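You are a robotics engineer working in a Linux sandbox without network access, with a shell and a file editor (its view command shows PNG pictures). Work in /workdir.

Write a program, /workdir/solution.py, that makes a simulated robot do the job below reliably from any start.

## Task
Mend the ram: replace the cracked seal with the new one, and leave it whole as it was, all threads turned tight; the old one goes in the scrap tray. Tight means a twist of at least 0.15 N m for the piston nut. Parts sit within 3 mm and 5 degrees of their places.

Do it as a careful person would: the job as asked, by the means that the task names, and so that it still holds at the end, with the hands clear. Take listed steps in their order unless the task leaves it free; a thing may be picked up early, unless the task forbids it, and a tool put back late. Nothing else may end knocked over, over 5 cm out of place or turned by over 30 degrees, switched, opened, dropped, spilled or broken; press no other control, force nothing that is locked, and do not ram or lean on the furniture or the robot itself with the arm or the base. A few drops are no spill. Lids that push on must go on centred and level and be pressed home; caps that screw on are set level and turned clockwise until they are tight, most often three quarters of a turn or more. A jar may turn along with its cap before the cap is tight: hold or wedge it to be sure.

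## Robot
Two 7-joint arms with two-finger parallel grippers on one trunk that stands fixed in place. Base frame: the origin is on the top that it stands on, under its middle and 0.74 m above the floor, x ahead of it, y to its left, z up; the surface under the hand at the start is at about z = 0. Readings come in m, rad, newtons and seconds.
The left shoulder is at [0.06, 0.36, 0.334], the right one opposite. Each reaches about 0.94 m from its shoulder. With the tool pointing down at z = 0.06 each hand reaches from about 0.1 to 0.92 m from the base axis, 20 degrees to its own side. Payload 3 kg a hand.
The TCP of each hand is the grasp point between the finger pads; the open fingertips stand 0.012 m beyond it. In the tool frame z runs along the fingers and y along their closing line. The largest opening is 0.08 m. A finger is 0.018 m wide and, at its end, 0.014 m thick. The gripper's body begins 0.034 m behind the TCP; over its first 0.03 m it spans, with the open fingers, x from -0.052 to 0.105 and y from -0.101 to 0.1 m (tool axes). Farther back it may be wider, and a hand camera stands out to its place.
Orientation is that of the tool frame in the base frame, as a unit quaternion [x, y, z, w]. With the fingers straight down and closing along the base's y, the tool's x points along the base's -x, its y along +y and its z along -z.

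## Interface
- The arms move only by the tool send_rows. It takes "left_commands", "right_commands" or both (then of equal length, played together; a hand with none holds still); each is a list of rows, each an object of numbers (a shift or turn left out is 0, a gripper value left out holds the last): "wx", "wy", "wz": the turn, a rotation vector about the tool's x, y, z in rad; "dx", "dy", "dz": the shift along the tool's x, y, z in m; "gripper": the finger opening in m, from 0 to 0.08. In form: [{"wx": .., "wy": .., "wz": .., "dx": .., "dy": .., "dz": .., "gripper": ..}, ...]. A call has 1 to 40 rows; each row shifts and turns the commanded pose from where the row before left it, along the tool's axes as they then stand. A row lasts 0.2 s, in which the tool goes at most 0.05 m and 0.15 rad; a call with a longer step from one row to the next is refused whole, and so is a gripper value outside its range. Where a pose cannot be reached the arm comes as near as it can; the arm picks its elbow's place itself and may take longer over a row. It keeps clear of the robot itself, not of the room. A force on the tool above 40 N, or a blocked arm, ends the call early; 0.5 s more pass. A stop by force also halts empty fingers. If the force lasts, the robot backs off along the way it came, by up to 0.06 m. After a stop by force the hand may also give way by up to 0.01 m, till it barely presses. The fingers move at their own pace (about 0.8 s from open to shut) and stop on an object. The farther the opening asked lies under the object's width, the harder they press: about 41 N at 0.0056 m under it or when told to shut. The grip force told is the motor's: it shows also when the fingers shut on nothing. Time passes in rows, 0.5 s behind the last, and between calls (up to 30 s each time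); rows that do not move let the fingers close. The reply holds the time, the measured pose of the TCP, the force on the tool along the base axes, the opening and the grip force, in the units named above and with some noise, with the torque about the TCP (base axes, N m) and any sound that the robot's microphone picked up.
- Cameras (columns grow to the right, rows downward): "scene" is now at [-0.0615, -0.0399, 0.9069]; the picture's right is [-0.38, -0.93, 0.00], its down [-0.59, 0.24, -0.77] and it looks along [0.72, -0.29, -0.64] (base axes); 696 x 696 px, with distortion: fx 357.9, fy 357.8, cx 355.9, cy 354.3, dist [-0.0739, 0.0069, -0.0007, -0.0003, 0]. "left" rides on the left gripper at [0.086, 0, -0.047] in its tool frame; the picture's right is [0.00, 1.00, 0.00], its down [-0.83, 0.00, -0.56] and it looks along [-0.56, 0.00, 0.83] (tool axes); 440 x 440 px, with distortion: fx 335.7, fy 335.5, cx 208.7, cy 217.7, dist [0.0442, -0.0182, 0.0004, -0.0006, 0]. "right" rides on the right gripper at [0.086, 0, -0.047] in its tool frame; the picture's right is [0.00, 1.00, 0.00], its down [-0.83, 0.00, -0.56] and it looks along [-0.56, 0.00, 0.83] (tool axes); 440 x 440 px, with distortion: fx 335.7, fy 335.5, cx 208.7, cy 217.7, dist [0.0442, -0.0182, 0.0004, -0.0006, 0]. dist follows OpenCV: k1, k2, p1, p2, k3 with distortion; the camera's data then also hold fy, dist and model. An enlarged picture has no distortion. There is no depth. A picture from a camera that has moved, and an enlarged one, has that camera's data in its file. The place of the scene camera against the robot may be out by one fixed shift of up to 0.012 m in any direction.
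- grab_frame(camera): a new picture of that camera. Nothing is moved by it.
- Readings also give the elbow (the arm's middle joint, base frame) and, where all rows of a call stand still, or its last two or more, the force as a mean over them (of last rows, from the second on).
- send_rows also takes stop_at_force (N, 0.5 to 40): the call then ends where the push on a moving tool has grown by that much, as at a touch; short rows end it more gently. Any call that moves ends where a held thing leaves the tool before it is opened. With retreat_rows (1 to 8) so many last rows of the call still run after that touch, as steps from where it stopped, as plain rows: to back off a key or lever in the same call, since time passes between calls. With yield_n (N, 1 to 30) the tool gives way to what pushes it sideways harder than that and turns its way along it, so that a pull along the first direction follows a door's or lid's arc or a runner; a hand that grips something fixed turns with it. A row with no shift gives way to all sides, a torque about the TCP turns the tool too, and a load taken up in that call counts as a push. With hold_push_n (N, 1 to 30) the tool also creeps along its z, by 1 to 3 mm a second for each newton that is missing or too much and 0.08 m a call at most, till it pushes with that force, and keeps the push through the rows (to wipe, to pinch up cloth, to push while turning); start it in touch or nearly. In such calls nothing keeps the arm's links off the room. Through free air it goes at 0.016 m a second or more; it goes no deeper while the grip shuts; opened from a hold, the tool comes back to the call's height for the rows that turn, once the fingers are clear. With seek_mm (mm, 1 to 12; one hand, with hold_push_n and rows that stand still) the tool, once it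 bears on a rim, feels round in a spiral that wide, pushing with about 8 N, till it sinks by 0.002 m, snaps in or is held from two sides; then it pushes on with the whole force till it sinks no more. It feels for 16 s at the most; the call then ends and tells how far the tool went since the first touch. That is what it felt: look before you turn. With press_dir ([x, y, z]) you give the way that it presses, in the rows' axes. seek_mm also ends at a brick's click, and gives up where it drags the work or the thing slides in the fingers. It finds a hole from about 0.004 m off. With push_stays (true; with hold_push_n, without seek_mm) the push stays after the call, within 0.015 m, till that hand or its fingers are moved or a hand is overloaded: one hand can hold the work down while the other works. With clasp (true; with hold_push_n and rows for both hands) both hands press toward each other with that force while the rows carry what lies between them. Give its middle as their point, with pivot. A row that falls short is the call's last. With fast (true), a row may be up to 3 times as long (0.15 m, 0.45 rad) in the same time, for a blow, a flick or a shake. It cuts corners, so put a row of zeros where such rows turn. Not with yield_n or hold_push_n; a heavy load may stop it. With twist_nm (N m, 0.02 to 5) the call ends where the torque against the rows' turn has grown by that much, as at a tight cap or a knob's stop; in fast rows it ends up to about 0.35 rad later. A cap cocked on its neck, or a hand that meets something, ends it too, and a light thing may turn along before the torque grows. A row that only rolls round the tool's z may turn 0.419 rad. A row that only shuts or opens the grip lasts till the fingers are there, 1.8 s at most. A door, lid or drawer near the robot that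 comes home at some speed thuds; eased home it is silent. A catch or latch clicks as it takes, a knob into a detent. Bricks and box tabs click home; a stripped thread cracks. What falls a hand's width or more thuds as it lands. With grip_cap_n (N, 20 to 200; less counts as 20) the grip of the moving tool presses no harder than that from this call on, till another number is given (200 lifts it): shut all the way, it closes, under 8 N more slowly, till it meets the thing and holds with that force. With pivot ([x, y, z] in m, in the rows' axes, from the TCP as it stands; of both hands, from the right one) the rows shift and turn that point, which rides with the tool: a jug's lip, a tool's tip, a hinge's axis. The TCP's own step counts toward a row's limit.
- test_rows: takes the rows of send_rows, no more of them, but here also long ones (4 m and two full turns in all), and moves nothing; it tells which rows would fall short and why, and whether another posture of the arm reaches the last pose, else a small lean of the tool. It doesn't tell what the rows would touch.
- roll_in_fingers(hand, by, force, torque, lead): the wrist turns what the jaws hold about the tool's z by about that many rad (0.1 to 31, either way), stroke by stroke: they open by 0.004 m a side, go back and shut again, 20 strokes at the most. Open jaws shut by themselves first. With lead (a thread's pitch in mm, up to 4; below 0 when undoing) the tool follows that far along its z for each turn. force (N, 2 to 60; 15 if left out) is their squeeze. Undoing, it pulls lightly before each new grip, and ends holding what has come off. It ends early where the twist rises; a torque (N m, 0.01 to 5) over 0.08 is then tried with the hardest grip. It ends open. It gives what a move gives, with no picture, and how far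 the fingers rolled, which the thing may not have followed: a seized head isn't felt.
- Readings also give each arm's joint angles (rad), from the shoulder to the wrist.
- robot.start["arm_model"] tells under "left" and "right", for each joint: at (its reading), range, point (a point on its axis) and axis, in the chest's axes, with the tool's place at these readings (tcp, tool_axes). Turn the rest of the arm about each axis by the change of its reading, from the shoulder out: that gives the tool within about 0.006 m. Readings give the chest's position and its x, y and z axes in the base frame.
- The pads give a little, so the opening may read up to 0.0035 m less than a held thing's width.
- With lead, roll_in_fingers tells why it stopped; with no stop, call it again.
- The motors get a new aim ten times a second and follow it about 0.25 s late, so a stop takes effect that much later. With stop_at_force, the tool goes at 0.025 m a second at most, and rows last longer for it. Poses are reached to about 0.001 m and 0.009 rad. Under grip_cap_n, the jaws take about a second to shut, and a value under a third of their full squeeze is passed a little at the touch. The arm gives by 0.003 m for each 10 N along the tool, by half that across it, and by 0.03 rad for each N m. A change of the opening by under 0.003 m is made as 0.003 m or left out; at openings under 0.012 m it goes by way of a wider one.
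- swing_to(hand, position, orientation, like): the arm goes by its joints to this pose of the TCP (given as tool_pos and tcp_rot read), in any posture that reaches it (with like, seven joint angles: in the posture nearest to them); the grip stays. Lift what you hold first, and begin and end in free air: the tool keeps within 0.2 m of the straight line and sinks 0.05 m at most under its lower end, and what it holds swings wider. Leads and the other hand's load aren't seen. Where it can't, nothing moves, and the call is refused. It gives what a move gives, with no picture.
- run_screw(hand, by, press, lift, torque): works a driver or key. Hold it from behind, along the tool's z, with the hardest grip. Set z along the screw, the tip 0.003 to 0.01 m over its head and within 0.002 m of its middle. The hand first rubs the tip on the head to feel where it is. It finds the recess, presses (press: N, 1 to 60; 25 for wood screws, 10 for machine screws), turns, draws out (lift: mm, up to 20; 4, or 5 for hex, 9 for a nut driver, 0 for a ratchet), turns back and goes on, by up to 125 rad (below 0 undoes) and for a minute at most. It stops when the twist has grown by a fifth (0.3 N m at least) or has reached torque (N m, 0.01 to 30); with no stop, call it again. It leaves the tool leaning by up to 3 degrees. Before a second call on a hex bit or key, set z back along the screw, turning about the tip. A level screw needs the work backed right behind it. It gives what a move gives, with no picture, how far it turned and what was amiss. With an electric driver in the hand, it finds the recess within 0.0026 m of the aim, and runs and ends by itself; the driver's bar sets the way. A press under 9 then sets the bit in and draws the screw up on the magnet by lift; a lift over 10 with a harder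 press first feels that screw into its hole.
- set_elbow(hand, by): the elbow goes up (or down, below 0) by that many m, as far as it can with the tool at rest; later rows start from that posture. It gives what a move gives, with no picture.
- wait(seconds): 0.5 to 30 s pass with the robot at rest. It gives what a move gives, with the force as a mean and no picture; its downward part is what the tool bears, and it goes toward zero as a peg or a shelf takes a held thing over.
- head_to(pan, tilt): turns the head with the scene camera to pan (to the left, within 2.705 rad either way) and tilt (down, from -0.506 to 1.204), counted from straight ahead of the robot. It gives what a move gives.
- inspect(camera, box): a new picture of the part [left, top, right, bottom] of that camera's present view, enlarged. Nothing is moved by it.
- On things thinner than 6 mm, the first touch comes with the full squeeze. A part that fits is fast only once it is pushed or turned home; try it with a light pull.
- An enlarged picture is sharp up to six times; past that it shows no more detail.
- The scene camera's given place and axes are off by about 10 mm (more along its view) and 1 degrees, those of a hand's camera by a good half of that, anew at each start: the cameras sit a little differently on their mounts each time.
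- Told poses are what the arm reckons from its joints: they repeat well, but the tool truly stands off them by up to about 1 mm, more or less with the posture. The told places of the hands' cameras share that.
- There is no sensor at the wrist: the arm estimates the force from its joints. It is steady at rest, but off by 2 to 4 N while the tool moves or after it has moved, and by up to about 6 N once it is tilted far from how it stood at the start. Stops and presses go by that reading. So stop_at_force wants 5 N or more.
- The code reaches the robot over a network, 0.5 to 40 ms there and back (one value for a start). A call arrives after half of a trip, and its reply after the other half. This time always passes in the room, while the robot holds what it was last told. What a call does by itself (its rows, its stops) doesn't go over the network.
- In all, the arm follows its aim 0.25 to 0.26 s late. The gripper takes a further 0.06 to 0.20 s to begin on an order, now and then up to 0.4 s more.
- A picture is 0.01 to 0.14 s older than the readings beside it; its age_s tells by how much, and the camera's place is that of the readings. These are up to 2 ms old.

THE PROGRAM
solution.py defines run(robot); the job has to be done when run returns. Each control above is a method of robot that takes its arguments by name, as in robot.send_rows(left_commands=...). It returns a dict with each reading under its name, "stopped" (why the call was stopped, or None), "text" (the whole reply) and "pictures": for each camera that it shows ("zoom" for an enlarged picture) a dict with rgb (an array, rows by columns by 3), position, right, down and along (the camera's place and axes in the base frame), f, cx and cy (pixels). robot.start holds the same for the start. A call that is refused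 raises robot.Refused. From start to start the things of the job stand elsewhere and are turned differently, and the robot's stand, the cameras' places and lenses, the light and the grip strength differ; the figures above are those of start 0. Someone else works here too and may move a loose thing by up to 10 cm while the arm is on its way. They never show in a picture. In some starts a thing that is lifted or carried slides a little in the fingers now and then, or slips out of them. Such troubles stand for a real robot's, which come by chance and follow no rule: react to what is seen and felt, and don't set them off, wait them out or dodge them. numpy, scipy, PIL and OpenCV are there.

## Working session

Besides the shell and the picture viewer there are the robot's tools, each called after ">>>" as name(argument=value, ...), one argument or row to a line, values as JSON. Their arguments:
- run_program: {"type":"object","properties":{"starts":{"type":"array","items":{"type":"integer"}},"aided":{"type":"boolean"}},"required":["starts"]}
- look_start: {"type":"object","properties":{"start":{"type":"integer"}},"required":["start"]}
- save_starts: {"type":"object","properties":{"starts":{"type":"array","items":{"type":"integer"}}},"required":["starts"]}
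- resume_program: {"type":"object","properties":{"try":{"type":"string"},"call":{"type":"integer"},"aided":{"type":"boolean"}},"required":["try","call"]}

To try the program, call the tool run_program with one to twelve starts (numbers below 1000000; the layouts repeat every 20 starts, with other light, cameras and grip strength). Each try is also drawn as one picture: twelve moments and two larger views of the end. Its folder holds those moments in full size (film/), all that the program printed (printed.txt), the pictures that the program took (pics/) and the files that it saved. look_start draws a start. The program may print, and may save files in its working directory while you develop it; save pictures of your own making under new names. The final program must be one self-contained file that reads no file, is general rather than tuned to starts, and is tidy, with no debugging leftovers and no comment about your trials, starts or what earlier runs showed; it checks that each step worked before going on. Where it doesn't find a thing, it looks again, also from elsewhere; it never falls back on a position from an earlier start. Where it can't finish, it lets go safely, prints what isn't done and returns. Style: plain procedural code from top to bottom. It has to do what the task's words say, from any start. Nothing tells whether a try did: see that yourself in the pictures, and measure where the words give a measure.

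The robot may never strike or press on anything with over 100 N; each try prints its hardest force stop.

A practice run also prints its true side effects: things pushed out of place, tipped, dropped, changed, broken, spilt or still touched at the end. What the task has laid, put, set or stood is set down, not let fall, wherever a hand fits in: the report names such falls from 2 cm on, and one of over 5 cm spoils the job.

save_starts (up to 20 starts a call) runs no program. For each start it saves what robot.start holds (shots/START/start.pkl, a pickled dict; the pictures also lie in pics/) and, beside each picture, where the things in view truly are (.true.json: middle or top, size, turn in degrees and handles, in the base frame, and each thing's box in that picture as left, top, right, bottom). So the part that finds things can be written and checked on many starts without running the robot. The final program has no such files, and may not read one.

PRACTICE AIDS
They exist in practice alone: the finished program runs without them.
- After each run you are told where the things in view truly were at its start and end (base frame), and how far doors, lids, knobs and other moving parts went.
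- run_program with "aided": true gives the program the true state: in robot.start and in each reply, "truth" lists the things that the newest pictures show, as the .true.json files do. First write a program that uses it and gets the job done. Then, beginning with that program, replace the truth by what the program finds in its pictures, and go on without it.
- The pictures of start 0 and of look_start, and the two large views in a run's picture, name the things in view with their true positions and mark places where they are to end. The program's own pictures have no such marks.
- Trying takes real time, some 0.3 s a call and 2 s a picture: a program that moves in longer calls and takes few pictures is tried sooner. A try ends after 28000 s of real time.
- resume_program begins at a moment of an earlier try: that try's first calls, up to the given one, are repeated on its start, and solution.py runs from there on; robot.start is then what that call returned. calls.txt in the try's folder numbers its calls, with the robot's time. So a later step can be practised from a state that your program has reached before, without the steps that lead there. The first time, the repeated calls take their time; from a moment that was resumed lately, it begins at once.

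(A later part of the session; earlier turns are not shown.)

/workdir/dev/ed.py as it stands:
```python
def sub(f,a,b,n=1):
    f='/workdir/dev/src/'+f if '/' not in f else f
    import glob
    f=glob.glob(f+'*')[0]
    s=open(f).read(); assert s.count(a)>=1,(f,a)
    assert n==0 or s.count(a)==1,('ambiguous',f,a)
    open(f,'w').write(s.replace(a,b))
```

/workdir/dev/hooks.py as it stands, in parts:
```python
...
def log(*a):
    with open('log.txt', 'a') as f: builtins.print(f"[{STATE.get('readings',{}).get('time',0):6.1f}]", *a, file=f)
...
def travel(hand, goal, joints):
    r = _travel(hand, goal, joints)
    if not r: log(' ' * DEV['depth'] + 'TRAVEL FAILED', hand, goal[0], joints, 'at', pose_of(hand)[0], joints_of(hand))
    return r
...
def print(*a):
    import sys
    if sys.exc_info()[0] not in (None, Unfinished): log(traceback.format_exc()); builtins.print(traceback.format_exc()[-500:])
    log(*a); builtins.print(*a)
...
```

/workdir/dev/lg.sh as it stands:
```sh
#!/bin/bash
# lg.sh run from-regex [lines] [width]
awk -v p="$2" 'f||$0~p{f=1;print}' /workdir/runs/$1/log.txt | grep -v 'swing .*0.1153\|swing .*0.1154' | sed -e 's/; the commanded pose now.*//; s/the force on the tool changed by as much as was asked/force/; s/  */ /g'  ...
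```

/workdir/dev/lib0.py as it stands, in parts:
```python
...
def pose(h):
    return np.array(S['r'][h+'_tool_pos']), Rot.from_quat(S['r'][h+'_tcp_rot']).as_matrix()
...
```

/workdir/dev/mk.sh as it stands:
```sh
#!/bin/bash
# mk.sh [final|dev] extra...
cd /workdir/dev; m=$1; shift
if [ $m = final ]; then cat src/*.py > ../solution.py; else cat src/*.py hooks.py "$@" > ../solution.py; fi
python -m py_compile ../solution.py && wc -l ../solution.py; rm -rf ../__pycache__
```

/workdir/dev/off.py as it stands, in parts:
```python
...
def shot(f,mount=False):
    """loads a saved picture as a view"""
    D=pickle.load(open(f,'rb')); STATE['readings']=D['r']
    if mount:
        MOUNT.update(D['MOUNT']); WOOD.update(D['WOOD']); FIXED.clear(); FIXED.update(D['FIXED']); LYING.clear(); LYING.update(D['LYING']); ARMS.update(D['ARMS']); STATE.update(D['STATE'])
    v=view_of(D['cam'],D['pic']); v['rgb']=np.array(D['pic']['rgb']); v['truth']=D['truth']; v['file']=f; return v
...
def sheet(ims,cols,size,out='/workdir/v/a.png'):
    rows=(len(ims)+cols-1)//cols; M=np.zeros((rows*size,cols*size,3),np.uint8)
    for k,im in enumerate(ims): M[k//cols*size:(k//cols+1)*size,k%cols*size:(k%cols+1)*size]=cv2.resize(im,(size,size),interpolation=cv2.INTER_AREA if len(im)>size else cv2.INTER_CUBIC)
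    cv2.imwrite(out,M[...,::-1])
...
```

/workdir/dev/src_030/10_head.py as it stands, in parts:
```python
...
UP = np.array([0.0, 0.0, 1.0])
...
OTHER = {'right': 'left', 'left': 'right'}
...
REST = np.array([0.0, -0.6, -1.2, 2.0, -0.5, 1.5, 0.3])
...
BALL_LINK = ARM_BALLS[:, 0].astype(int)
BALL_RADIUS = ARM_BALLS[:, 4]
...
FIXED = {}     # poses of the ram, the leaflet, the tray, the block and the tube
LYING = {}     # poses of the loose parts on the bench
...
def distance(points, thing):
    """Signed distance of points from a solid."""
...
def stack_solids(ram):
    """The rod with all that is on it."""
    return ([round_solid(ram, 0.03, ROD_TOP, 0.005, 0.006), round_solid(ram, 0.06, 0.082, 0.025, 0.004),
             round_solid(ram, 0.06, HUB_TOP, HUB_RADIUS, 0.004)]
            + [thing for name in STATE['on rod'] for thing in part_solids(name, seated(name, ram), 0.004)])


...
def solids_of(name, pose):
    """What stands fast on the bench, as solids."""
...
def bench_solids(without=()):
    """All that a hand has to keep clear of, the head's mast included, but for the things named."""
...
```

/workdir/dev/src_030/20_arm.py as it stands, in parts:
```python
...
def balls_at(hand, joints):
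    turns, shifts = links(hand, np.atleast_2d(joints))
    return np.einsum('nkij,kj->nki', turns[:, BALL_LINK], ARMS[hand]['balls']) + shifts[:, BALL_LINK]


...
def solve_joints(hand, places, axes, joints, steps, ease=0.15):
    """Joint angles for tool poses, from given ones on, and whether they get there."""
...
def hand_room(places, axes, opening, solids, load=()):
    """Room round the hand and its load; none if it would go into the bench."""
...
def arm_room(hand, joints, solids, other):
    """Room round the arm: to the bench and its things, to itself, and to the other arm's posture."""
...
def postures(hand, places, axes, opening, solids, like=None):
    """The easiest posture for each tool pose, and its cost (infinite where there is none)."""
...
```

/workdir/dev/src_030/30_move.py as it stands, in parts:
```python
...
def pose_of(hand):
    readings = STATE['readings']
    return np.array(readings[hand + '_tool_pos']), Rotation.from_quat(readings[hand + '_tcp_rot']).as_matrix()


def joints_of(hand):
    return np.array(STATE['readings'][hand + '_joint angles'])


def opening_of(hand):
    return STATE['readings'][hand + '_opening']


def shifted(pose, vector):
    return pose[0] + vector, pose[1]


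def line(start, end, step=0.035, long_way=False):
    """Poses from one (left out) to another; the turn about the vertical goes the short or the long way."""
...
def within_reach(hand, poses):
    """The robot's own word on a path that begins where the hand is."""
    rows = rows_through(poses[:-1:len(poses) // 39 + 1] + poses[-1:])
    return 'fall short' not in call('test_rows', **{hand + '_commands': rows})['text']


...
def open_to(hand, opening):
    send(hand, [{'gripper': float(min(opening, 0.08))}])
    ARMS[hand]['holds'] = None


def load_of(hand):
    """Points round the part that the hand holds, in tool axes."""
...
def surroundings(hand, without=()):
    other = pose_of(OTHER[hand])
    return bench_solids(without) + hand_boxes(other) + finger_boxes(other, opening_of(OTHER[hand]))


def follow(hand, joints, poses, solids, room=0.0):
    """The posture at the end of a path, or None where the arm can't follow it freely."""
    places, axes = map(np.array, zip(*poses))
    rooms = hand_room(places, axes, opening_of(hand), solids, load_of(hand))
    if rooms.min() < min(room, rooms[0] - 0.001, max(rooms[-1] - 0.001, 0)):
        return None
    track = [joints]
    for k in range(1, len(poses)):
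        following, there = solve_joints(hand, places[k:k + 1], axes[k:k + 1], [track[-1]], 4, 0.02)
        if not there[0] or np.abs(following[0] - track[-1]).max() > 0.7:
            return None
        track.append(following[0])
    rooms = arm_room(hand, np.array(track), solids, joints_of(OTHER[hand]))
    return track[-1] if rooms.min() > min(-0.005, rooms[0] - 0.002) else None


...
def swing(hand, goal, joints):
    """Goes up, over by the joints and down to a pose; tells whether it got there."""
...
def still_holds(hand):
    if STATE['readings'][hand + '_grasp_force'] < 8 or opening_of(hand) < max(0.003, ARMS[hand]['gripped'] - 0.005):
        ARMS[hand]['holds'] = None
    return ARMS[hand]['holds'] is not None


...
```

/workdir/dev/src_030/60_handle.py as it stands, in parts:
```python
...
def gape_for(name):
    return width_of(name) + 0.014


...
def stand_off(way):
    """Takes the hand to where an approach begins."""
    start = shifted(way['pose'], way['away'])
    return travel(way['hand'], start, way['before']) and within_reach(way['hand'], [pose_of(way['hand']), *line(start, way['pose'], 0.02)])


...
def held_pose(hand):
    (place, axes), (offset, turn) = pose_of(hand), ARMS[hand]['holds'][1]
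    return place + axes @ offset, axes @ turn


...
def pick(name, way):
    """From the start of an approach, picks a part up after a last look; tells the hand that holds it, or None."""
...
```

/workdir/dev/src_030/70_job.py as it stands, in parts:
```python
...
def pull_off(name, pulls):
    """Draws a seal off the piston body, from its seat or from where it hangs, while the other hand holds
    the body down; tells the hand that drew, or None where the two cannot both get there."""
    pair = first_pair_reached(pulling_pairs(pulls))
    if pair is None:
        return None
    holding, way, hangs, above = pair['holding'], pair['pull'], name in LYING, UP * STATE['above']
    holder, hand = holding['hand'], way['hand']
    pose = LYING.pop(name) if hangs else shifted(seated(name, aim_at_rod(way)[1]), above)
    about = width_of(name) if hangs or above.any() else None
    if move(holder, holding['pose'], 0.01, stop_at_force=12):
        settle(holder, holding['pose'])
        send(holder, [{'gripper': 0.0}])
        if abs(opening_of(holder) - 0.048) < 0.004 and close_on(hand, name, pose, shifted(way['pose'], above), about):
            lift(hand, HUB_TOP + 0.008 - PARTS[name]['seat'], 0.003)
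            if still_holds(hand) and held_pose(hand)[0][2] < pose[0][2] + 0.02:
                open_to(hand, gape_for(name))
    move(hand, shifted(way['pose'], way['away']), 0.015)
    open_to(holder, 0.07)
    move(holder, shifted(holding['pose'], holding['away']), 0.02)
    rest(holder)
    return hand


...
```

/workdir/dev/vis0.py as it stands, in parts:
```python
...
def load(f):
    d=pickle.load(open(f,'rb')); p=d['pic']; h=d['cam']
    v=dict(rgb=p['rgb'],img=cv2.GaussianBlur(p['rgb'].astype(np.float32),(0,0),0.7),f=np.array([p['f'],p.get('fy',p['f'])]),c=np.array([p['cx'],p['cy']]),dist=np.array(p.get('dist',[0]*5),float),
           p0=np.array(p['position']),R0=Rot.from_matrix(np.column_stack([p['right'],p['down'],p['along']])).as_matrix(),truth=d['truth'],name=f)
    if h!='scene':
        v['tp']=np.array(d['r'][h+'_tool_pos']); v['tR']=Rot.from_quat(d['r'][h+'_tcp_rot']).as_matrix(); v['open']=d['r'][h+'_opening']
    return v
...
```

```bash
cd /workdir && dev/lg.sh 030_start10 '1930.2. *pick piston' 30 190 | grep -v 'swing\|find_flat'; cat > dev/t60.py <<'E'
exec(open('/workdir/dev/off.py').read())
v=shot('/workdir/runs/030_start11/s055_pick.pkl',True)
h='right'; j=joints_of(h); p,R=pose_of(h); print(p,j)
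j2,ok=solve_joints(h,np.array([p*(1,1,0)+UP*0.026]),R[None],[j],10,0.0); print(j2,ok)
b=balls_at(h,j2)[0]
for k,(l,x,r) in enumerate(zip(BALL_LINK,b,BALL_RADIUS)):
    d={n:min(distance(x[None],s)[0] for s in solids_of(n,P))-r for n,P in FIXED.items()}
    d['stack']=min(distance(x[None],s)[0] for s in stack_solids(FIXED['ram']))-r
    n=min(d,key=d.get); print(l,x,r,n,round(d[n],3))
print(FIXED['ram'][0],FIXED['leaflet'])
v2=shot('/workdir/runs/030_start11/s056_overview.pkl')
sheet([v['rgb'],v2['rgb']],2,600)
E
python dev/t60.py; ls runs/030_start11/film; grep -n '^4[45][0-9]' runs/030_start11/calls.txt | cut -c1-160 | sed -n 4,12p
```

```text
[1930.2] pick piston nut <left c6.7 az11 l48 [-0.0324 0.1628 0.0317]> @1190
[1939.4] close_on left piston nut ([-0.0283 0.1621 0.0219] tilt103) -> False TRUE [-0.045, 0.159, 0.011] y28.0 t103 p[-0.0314 0.1617 0.0314] op0.039 F[-1.9, 0.2, 0.5] 5s
[1940.9] recover piston nut [-0.0283 0.1621 0.0219] @1200
[1943.6] search piston nut [-0.0283 0.1621 0.0219] @1202
[1974.8] find_lying (#144 #145) piston nut [-0.0479 0.1568 0.007 ] -> (0.8351 ([-0.0452 0.1634 0.0111] tilt103)) TRUE [-0.045, 0.159, 0.011] y28.0 t103 4s
[1974.8] look_closely piston nut [-0.0479 0.1568 0.007 ] -> (0.8351 ([-0.0452 0.1634 0.0111] tilt103)) TRUE [-0.045, 0.159, 0.011] y28.0 t103 19s
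[1974.8] search -> None TRUE [-0.045, 0.159, 0.011] y28.0 t103 28s
[1974.8] recover -> None TRUE [-0.045, 0.159, 0.011] y28.0 t103 29s
[1974.8] pick -> None TRUE [-0.045, 0.159, 0.011] y28.0 t103 36s
[1974.8] shift -> None TRUE [-0.045, 0.159, 0.011] y28.0 t103 42s
[1974.8] first_reached () -> None 
[1974.8] shift piston nut (left 0.0000) @1226
[1983.3] first_reached (<left c9.0 az22 l48 [-0.0479 0.1623 0.0209]> <left c9.2 az12 l48 [-0.0481 0.1628 0.0209]> ..78) -> <left c9.0 az22 l48 [-0.0479 0.1623 0.0209]> 5s
[1983.3] pick piston nut <left c9.0 az22 l48 [-0.0479 0.1623 0.0209]> @1230
[1992.5] close_on left piston nut ([-0.0442 0.1626 0.0112] tilt103) -> False TRUE [-0.047, 0.165, 0.011] y15.0 t103 p[-0.0471 0.1616 0.0209] op0.0387 F[-1.1, 2.7, 0.2] 6s
[1994.1] recover piston nut [-0.0442 0.1626 0.0112] @1240
[1996.0] search piston nut [-0.0442 0.1626 0.0112] @1242
[2026.8] find_lying (#148 #149) piston nut [-0.0481 0.1592 0.007 ] -> (0.8351 ([-0.0453 0.169 0.0107] tilt103)) TRUE [-0.047, 0.165, 0.011] y15.0 t103 4s
[2026.8] look_closely piston nut [-0.0481 0.1592 0.007 ] -> (0.8351 ([-0.0453 0.169 0.0107] tilt103)) TRUE [-0.047, 0.165, 0.011] y15.0 t103 20s
[2026.8] search -> None TRUE [-0.047, 0.165, 0.011] y15.0 t103 29s
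[2026.8] recover -> None TRUE [-0.047, 0.165, 0.011] y15.0 t103 30s
[2026.8] pick -> None TRUE [-0.047, 0.165, 0.011] y15.0 t103 38s
[2026.8] shift -> None TRUE [-0.047, 0.165, 0.011] y15.0 t103 44s
[2026.8] shift piston nut (left 0.0000) @1264
[ 0.403 -0.223  0.067] [ 1.283  0.223 -0.817  2.756 -0.379  0.312 -0.995]
[[ 1.17   0.394 -0.655  2.731 -0.207  0.176 -1.083]] [ True]
0 [ 0.06  -0.36   0.144] 0.07 ram 0.211
1 [ 0.06  -0.36   0.224] 0.065 stack 0.238
1 [ 0.124 -0.387  0.334] 0.06 stack 0.263
2 [-0.004 -0.333  0.334] 0.06 stack 0.31
2 [ 0.078 -0.318  0.445] 0.065 stack 0.311
3 [ 0.093 -0.282  0.537] 0.06 stack 0.37
3 [ 0.147 -0.168  0.589] 0.058 stack 0.38
4 [ 0.207 -0.257  0.614] 0.058 stack 0.404
4 [ 0.265 -0.182  0.517] 0.06 stack 0.289
5 [ 0.272 -0.185  0.447] 0.06 stack 0.22
5 [ 0.246 -0.154  0.364] 0.04 stack 0.157
5 [ 0.25  -0.154  0.293] 0.04 stack 0.086
5 [ 0.273 -0.173  0.218] 0.055 stack -0.002
6 [ 0.323 -0.225  0.236] 0.055 stack 0.053
6 [ 0.385 -0.157  0.258] 0.05 stack 0.087
6 [ 0.389 -0.172  0.206] 0.05 stack 0.066
7 [ 0.394 -0.189  0.148] 0.048 stack 0.065
7 [ 0.398 -0.206  0.086] 0.045 tray 0.041
7 [ 0.33  -0.221  0.095] 0.045 stack 0.022
7 [ 0.465 -0.185  0.095] 0.045 tray 0.077
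7 [ 0.421 -0.29   0.108] 0.025 tray 0.051
7 [ 0.364 -0.231  0.033] 0.022 tray 0.022
7 [ 0.441 -0.211  0.033] 0.022 tray 0.051
[ 0.277 -0.149  0.   ] (array([ 0.39 , -0.046,  0.   ]), array([[ 0.897,  0.441,  0.   ],
       [-0.441,  0.897,  0.   ],
       [ 0.   ,  0.   ,  1.   ]]))
00_0s.png
01_53s.png
02_95s.png
03_161s.png
04_416s.png
05_634s.png
06_840s.png
07_1032s.png
08_1250s.png
09_1520s.png
10_1862s.png
11_2214s.png
443:443 822.1 s test_rows
444:444 828.2 s send_rows
445:445 828.2 s test_rows
446:446 828.2 s grab_frame
447:447 829.4 s send_rows
448:448 830.8 s send_rows
449:449 832.1 s send_rows
450:450 833.0 s send_rows
451:451 834.9 s send_rows
```

```bash
cd /workdir && grep -B6 -A2 'arm was blocked' runs/027_start17/log.txt | cut -c1-210; echo; grep -B4 -A1 'arm was blocked' runs/025_start15/log.txt | cut -c1-210 | head -24; grep -c 'TRAVEL FAILED' runs/030_start*/log.txt; grep -h 'END' runs/030_start*/log.txt
```

```text
[ 586.7]    look_closely piston plate [ 0.3122 -0.3117  0.007 ] -> (0.8963 ([ 0.3243 -0.2964  0.0133] tilt18)) TRUE [0.325, -0.296, 0.013] y162.0 t161  16s
[ 586.7]   search -> None TRUE [0.325, -0.296, 0.013] y162.0 t161  22s
[ 586.7]  recover -> None TRUE [0.325, -0.296, 0.013] y162.0 t161  34s
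[ 586.7]  shift piston plate @293
[ 586.7]   pick piston plate (<left c1.8 az-46 l18 [ 0.3263 -0.2984  0.0229]> <left c1.9 az-54 l18 [ 0.3263 -0.2984  0.0229]> ..257) @293
[ 600.8]    first_reached (<left c1.8 az-46 l18 [ 0.3263 -0.2984  0.0229]> <left c1.9 az-54 l18 [ 0.3263 -0.2984  0.0229]> ..257) -> <left c1.8 az-46 l18 [ 0.3263 -0.2984  0.0229]>   8s
[ 603.9]    #300 send_rows: stopped in row 2 (left hand): the arm was blocked (forearm on something outside); the commanded pose is now the measured one
[ 603.9]    close_on left piston plate ([ 0.3245 -0.2964  0.0138] tilt18) -> False TRUE [0.325, -0.296, 0.013] y162.0 t161 p[ 0.329  -0.3011  0.0479] op0.063 F[-0.1, 0.2, -0.4] 
[ 605.0]    recover piston plate [ 0.3245 -0.2964  0.0138] @301

[ 792.1]  tray_grip -> (right 0.2793)   
[ 792.1]  pick cracked seal (<right c0.3 az-0 l16 [ 0.6987 -0.1298  0.0165]> <right c0.4 az-135 l16 [ 0.6994 -0.1295  0.0165]> ..19) @399
[ 797.4]   first_reached (<right c0.3 az-0 l16 [ 0.6987 -0.1298  0.0165]> <right c0.4 az-135 l16 [ 0.6994 -0.1295  0.0165]> ..19) -> <right c0.3 az-0 l16 [ 0.6987 -0.1298  0.0165]>   
[ 797.4]   find_flat (#60) cracked seal [ 0.6991 -0.1298  0.005 ] -> (0.8457 ([ 0.6987 -0.13    0.005 ] tilt0)) TRUE [0.699, -0.129, 0.005] y8.0 t180  
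[ 799.4]    #406 send_rows: stopped in row 1 (right hand): the arm was blocked (forearm on something outside); the commanded pose is now the measured one
[ 799.4]   close_on right cracked seal ([ 0.6987 -0.13    0.005 ] tilt0) -> False TRUE [0.699, -0.129, 0.005] y8.0 t180 p[ 0.6997 -0.1296  0.0439] op0.065 F[-1.1, -0.2, 1.2] 
--
[ 825.3]  pick -> None TRUE [0.699, -0.129, 0.005] y8.0 t180  21s
[ 825.3]  pick cracked seal (<right c0.3 az-0 l16 [ 0.6987 -0.13    0.0165]> <right c0.4 az-135 l16 [ 0.6994 -0.1297  0.0165]> ..19) @424
[ 829.8]   first_reached (<right c0.3 az-0 l16 [ 0.6987 -0.13    0.0165]> <right c0.4 az-135 l16 [ 0.6994 -0.1297  0.0165]> ..19) -> <right c0.3 az-0 l16 [ 0.6987 -0.13    0.0165]>   
[ 829.8]   find_flat (#64) cracked seal [ 0.6991 -0.13    0.005 ] -> (0.7926 ([ 0.6986 -0.1299  0.005 ] tilt0)) TRUE [0.699, -0.129, 0.005] y8.0 t180  
[ 831.1]    #430 send_rows: stopped in row 3 (right hand): the arm was blocked; the commanded pose is now the measured one
[ 832.0]    #431 send_rows: stopped in row 2 (right hand): the arm was blocked (forearm on something outside); the commanded pose is now the measured one
[ 832.0]   close_on right cracked seal ([ 0.6986 -0.1299  0.005 ] tilt0) -> False TRUE [0.699, -0.129, 0.005] y8.0 t180 p[ 0.6999 -0.1301  0.0418] op0.065 F[-1.4, -0.3, 1.3] 
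--
[ 857.5]  pick -> None TRUE [0.699, -0.129, 0.005] y8.0 t180  21s
[ 857.5]  pick cracked seal (<right c0.3 az-0 l16 [ 0.6987 -0.1299  0.0165]> <right c0.4 az-135 l16 [ 0.6994 -0.1296  0.0165]> ..19) @449
[ 862.1]   first_reached (<right c0.3 az-0 l16 [ 0.6987 -0.1299  0.0165]> <right c0.4 az-135 l16 [ 0.6994 -0.1296  0.0165]> ..19) -> <right c0.3 az-0 l16 [ 0.6987 -0.1299  0.0165]>   
[ 862.1]   find_flat (#68) cracked seal [ 0.6991 -0.1299  0.005 ] -> (0.8511 ([ 0.6985 -0.1299  0.005 ] tilt0)) TRUE [0.699, -0.129, 0.005] y8.0 t180  
[ 864.1]    #456 send_rows: stopped in row 2 (right hand): the arm was blocked; the commanded pose is now the measured one
[ 864.1]   close_on right cracked seal ([ 0.6985 -0.1299  0.005 ] tilt0) -> False TRUE [0.699, -0.129, 0.005] y8.0 t180 p[ 0.6991 -0.1298  0.0412] op0.065 F[-2.2, -0.7, 0.7] 
runs/030_start0/log.txt:1
runs/030_start1/log.txt:7
runs/030_start10/log.txt:32
runs/030_start11/log.txt:3
runs/030_start14/log.txt:3
runs/030_start16/log.txt:2
runs/030_start17/log.txt:1
runs/030_start18/log.txt:1
runs/030_start2/log.txt:1
runs/030_start5/log.txt:2
runs/030_start7/log.txt:2
runs/030_start8/log.txt:2
[1357.5] END 1619s real 735 calls 82 pictures 66s cpu 277 MB
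[1784.8] END 2423s real 1032 calls 128 pictures 122s cpu 270 MB
[3095.8] END 3355s real 1708 calls 221 pictures 694s cpu 283 MB
[2213.7] END 2598s real 1282 calls 151 pictures 178s cpu 270 MB
[1799.0] END 2357s real 1052 calls 122 pictures 137s cpu 285 MB
[1754.4] END 2119s real 1014 calls 121 pictures 110s cpu 269 MB
[1556.4] END 1919s real 842 calls 94 pictures 113s cpu 275 MB
[1591.9] END 1937s real 896 calls 94 pictures 96s cpu 273 MB
[1484.6] END 1754s real 838 calls 93 pictures 74s cpu 273 MB
[1707.9] END 2076s real 977 calls 114 pictures 96s cpu 271 MB
[1720.3] END 2224s real 952 calls 109 pictures 117s cpu 269 MB
[1593.9] END 1929s real 933 calls 96 pictures 79s cpu 281 MB
```

```bash
cd /workdir && ls runs/025_start15/ | grep 'pick' | tr '\n' ' '; ls runs/027_start17/ | grep 'pick' | tr '\n' ' '; cat > dev/t60.py <<'E'
exec(open('/workdir/dev/off.py').read())
def case(f,z,zend):
    v=shot(f,True); h=v['camera']; j=joints_of(h); p,R=pose_of(h)
    print(f,p,j); solids=bench_solids()
    for ease in (0.0,0.02):
        t=j
        out=[]
        for zz in np.r_[np.arange(p[2],zend,-0.02),z,zend]:
            t=solve_joints(h,np.array([p*(1,1,0)+UP*zz]),R[None],[t],4,ease)[0][0]
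            out.append((round(zz,3),round(arm_room(h,t[None],solids,REST)[0],3)))
        print(' ease',ease,[(float(a),float(b)) for a,b in out],t)
    best,c=postures(h,np.array([p*(1,1,0)+UP*zend]),R[None],0.065,bench_solids(tuple(LYING)))
    print(' planned',best[0],c,arm_room(h,best,solids,REST))
case('/workdir/runs/030_start11/s055_pick.pkl',0.026,0.0165)
case('/workdir/runs/025_start15/s060_pick.pkl',0.043,0.0165)
f=[f for f in sorted(glob.glob('/workdir/runs/027_start17/s*pick.pkl')) if abs(pickle.load(open(f,'rb'))['r']['time']-601)<3]
case(f[0],0.0479,0.0229)
E
python dev/t60.py
```

```text
s028_pick.pkl s053_pick.pkl s060_pick.pkl s064_pick.pkl s068_pick.pkl s072_pick.pkl s074_pick.pkl s077_pick.pkl s080_pick.pkl s083_pick.pkl s086_pick.pkl s089_pick.pkl s091_pick.pkl s093_pick.pkl s095_pick.pkl s102_pick.pkl s025_pick.pkl s045_pick.pkl s049_pick.pkl s054_pick.pkl s059_pick.pkl s063_pick.pkl s066_pick.pkl s073_pick.pkl s076_pick.pkl s079_pick.pkl s081_pick.pkl s084_pick.pkl s087_pick.pkl s089_pick.pkl s092_pick.pkl s094_pick.pkl s096_pick.pkl s099_pick.pkl s101_pick.pkl s103_pick.pkl /workdir/runs/030_start11/s055_pick.pkl [ 0.403 -0.223  0.067] [ 1.283  0.223 -0.817  2.756 -0.379  0.312 -0.995]
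 ease 0.0 [(0.067, 0.029), (0.047, 0.007), (0.027, -0.014), (0.026, -0.015), (0.016, -0.024)] [ 1.126  0.425 -0.611  2.721 -0.219  0.152 -1.067]
 ease 0.02 [(0.067, 0.029), (0.047, 0.008), (0.027, -0.012), (0.026, -0.013), (0.016, -0.021)] [ 1.104  0.419 -0.601  2.719 -0.266  0.155 -1.032]
 planned [-0.014  0.373  0.334  2.617 -1.171  0.44  -0.397] [0.424] [0.03]
/workdir/runs/025_start15/s060_pick.pkl [ 0.699 -0.129  0.066] [ 0.513  0.703 -0.162  1.88  -0.002  0.307 -2.742]Traceback (most recent call last):
  File "/workdir/dev/t60.py", line 15, in <module>
    case('/workdir/runs/025_start15/s060_pick.pkl',0.043,0.0165)
    ~~~~^^^^^^^^^^^^^^^^^^^^^^^^^^^^^^^^^^^^^^^^^^^^^^^^^^^^^^^^
  File "/workdir/dev/t60.py", line 10, in case
    out.append((round(zz,3),round(arm_room(h,t[None],solids,REST)[0],3)))
                                  ~~~~~~~~^^^^^^^^^^^^^^^^^^^^^^^
  File "/workdir/dev/src/20_arm.py", line 110, in arm_room
    balls, others = balls_at(hand, joints), balls_at(OTHER[hand], other)
                    ~~~~~~~~^^^^^^^^^^^^^^
  File "/workdir/dev/src/20_arm.py", line 36, in balls_at
    return np.einsum('nkij,kj->nki', turns[:, BALL_LINK], ARMS[hand]['balls']) + shifts[:, BALL_LINK]
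           ~~~~~~~~~^^^^^^^^^^^^^^^^^^^^^^^^^^^^^^^^^^^^^^^^^^^^^^^^^^^^^^^^^^
    return c_einsum(*operands, **kwargs)
ValueError: operands could not be broadcast together with remapped shapes [original->remapped]: (1,23,3,3)->(1,23,3,3) (24,3)->(24,newaxis,3) 
```

```bash
cd /workdir && sed -i "s|    v=shot(f,True); h=v\['camera'\]; j=joints_of(h)|    v=shot(f,True); [load_arm(x,pickle.load(open('/workdir/shots/0/start.pkl','rb'))) for x in OTHER]; h=v['camera']; j=joints_of(h)|" dev/t60.py && python dev/t60.py
```

```text
/workdir/runs/030_start11/s055_pick.pkl [ 0.403 -0.223  0.067] [ 1.283  0.223 -0.817  2.756 -0.379  0.312 -0.995]
 ease 0.0 [(0.067, 0.028), (0.047, 0.007), (0.027, -0.014), (0.026, -0.015), (0.016, -0.024)] [ 1.124  0.426 -0.61   2.721 -0.218  0.15  -1.067]
 ease 0.02 [(0.067, 0.029), (0.047, 0.008), (0.027, -0.012), (0.026, -0.013), (0.016, -0.021)] [ 1.102  0.42  -0.6    2.718 -0.265  0.153 -1.033]
 planned [-0.016  0.375  0.335  2.617 -1.173  0.44  -0.395] [0.423] [0.03]
/workdir/runs/025_start15/s060_pick.pkl [ 0.699 -0.129  0.066] [ 0.513  0.703 -0.162  1.88  -0.002  0.307 -2.742]
 ease 0.0 [(0.066, 0.005), (0.046, -0.013), (0.026, -0.027), (0.043, -0.015), (0.016, -0.033)] [ 0.501  0.818 -0.15   1.835  0.007  0.238 -2.738]
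 ease 0.02 [(0.066, 0.005), (0.046, -0.012), (0.026, -0.027), (0.043, -0.015), (0.016, -0.032)] [ 0.496  0.818 -0.145  1.835 -0.005  0.238 -2.729]
 planned [-0.097  0.898  0.447  1.752 -1.021  0.452 -2.083] [0.114] [0.03]
/workdir/runs/027_start17/s045_pick.pkl [ 0.326 -0.298  0.073] [ 0.663  1.281  0.941  1.037 -0.756  1.466 -2.498]
 ease 0.0 [(0.073, -0.004), (0.053, -0.015), (0.033, -0.026), (0.048, -0.018), (0.023, -0.032)] [ 0.694  1.363  0.906  0.99  -0.78   1.415 -2.513]
 ease 0.02 [(0.073, -0.001), (0.053, -0.01), (0.033, -0.019), (0.048, -0.007), (0.023, -0.02)] [ 0.736  1.312  0.794  0.999 -0.664  1.378 -2.547]
 planned [ 1.133  1.137  0.04   1.028  0.086  1.273 -2.827] [1.767] [0.03]
```

```bash
cd /workdir && cat dev/ed.py && python - <<'E'
exec(open('/workdir/dev/ed.py').read())
sub('30','''def follow(hand, joints, poses, solids, room=0.0):
    """The posture at the end of a path, or None where the arm can't follow it freely."""
    places, axes = map(np.array, zip(*poses))
    rooms = hand_room(places, axes, opening_of(hand), solids, load_of(hand))
    if rooms.min() < min(room, rooms[0] - 0.001, max(rooms[-1] - 0.001, 0)):
        return None
    track = [joints]
    for k in range(1, len(poses)):
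        following, there = solve_joints(hand, places[k:k + 1], axes[k:k + 1], [track[-1]], 4, 0.02)
        if not there[0] or np.abs(following[0] - track[-1]).max() > 0.7:
            return None
        track.append(following[0])
    rooms = arm_room(hand, np.array(track), solids, joints_of(OTHER[hand]))
    return track[-1] if rooms.min() > min(-0.005, rooms[0] - 0.002) else None
''','''def arm_follows(hand, joints, poses, solids):
    """The posture at the end of a path, or None where the arm can't follow it freely."""
    track = [joints]
    for place, axes in poses[1:]:
        following, there = solve_joints(hand, place[None], axes[None], [track[-1]], 4, 0.02)
        if not there[0] or np.abs(following[0] - track[-1]).max() > 0.7:
            return None
        track.append(following[0])
    rooms = arm_room(hand, np.array(track), solids, joints_of(OTHER[hand]))
    return track[-1] if rooms.min() > min(-0.005, rooms[0] - 0.002) else None


def follow(hand, joints, poses, solids, room=0.0):
    """The same for a path on which the hand and its load need room, too."""
    rooms = hand_room(*map(np.array, zip(*poses)), opening_of(hand), solids, load_of(hand))
    return None if rooms.min() < min(room, rooms[0] - 0.001, max(rooms[-1] - 0.001, 0)) else arm_follows(hand, joints, poses, solids)
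''')
sub('60','''    """Takes the hand to where an approach begins."""
    start = shifted(way['pose'], way['away'])
    return travel(way['hand'], start, way['before']) and within_reach(way['hand'], [pose_of(way['hand']), *line(start, way['pose'], 0.02)])
''','''    """Takes the hand to where an approach begins; into the planned posture where the arm's own choice would be in the way."""
    hand, start = way['hand'], shifted(way['pose'], way['away'])
    onward, there = line(start, way['pose'], 0.02), travel(hand, start, way['before'])
    if there and arm_follows(hand, joints_of(hand), [start, *onward], surroundings(hand)) is None:
        there = swing(hand, start, way['before'])
    return there and within_reach(hand, [pose_of(hand), *onward])
''')
sub('70','''            if still_holds(hand) and held_pose(hand)[0][2] < pose[0][2] + 0.02:
                open_to(hand, gape_for(name))
''','''            if not still_holds(hand) or held_pose(hand)[0][2] < pose[0][2] + 0.02:
                open_to(hand, gape_for(name))
''')
E
cat >> dev/hooks.py <<'E'
_arm_follows = arm_follows
def arm_follows(hand, joints, poses, solids):
    import sys
    r = _arm_follows(hand, joints, poses, solids)
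    if r is None and sys._getframe(1).f_code.co_name == 'stand_off': log('REPOSTURE', hand, poses[-1][0], joints)
    return r
E
dev/mk.sh dev
```

```text
def sub(f,a,b,n=1):
    f='/workdir/dev/src/'+f if '/' not in f else f
    import glob
    f=glob.glob(f+'*')[0]
    s=open(f).read(); assert s.count(a)>=1,(f,a)
    assert n==0 or s.count(a)==1,('ambiguous',f,a)
    open(f,'w').write(s.replace(a,b))
2228 ../solution.py
```

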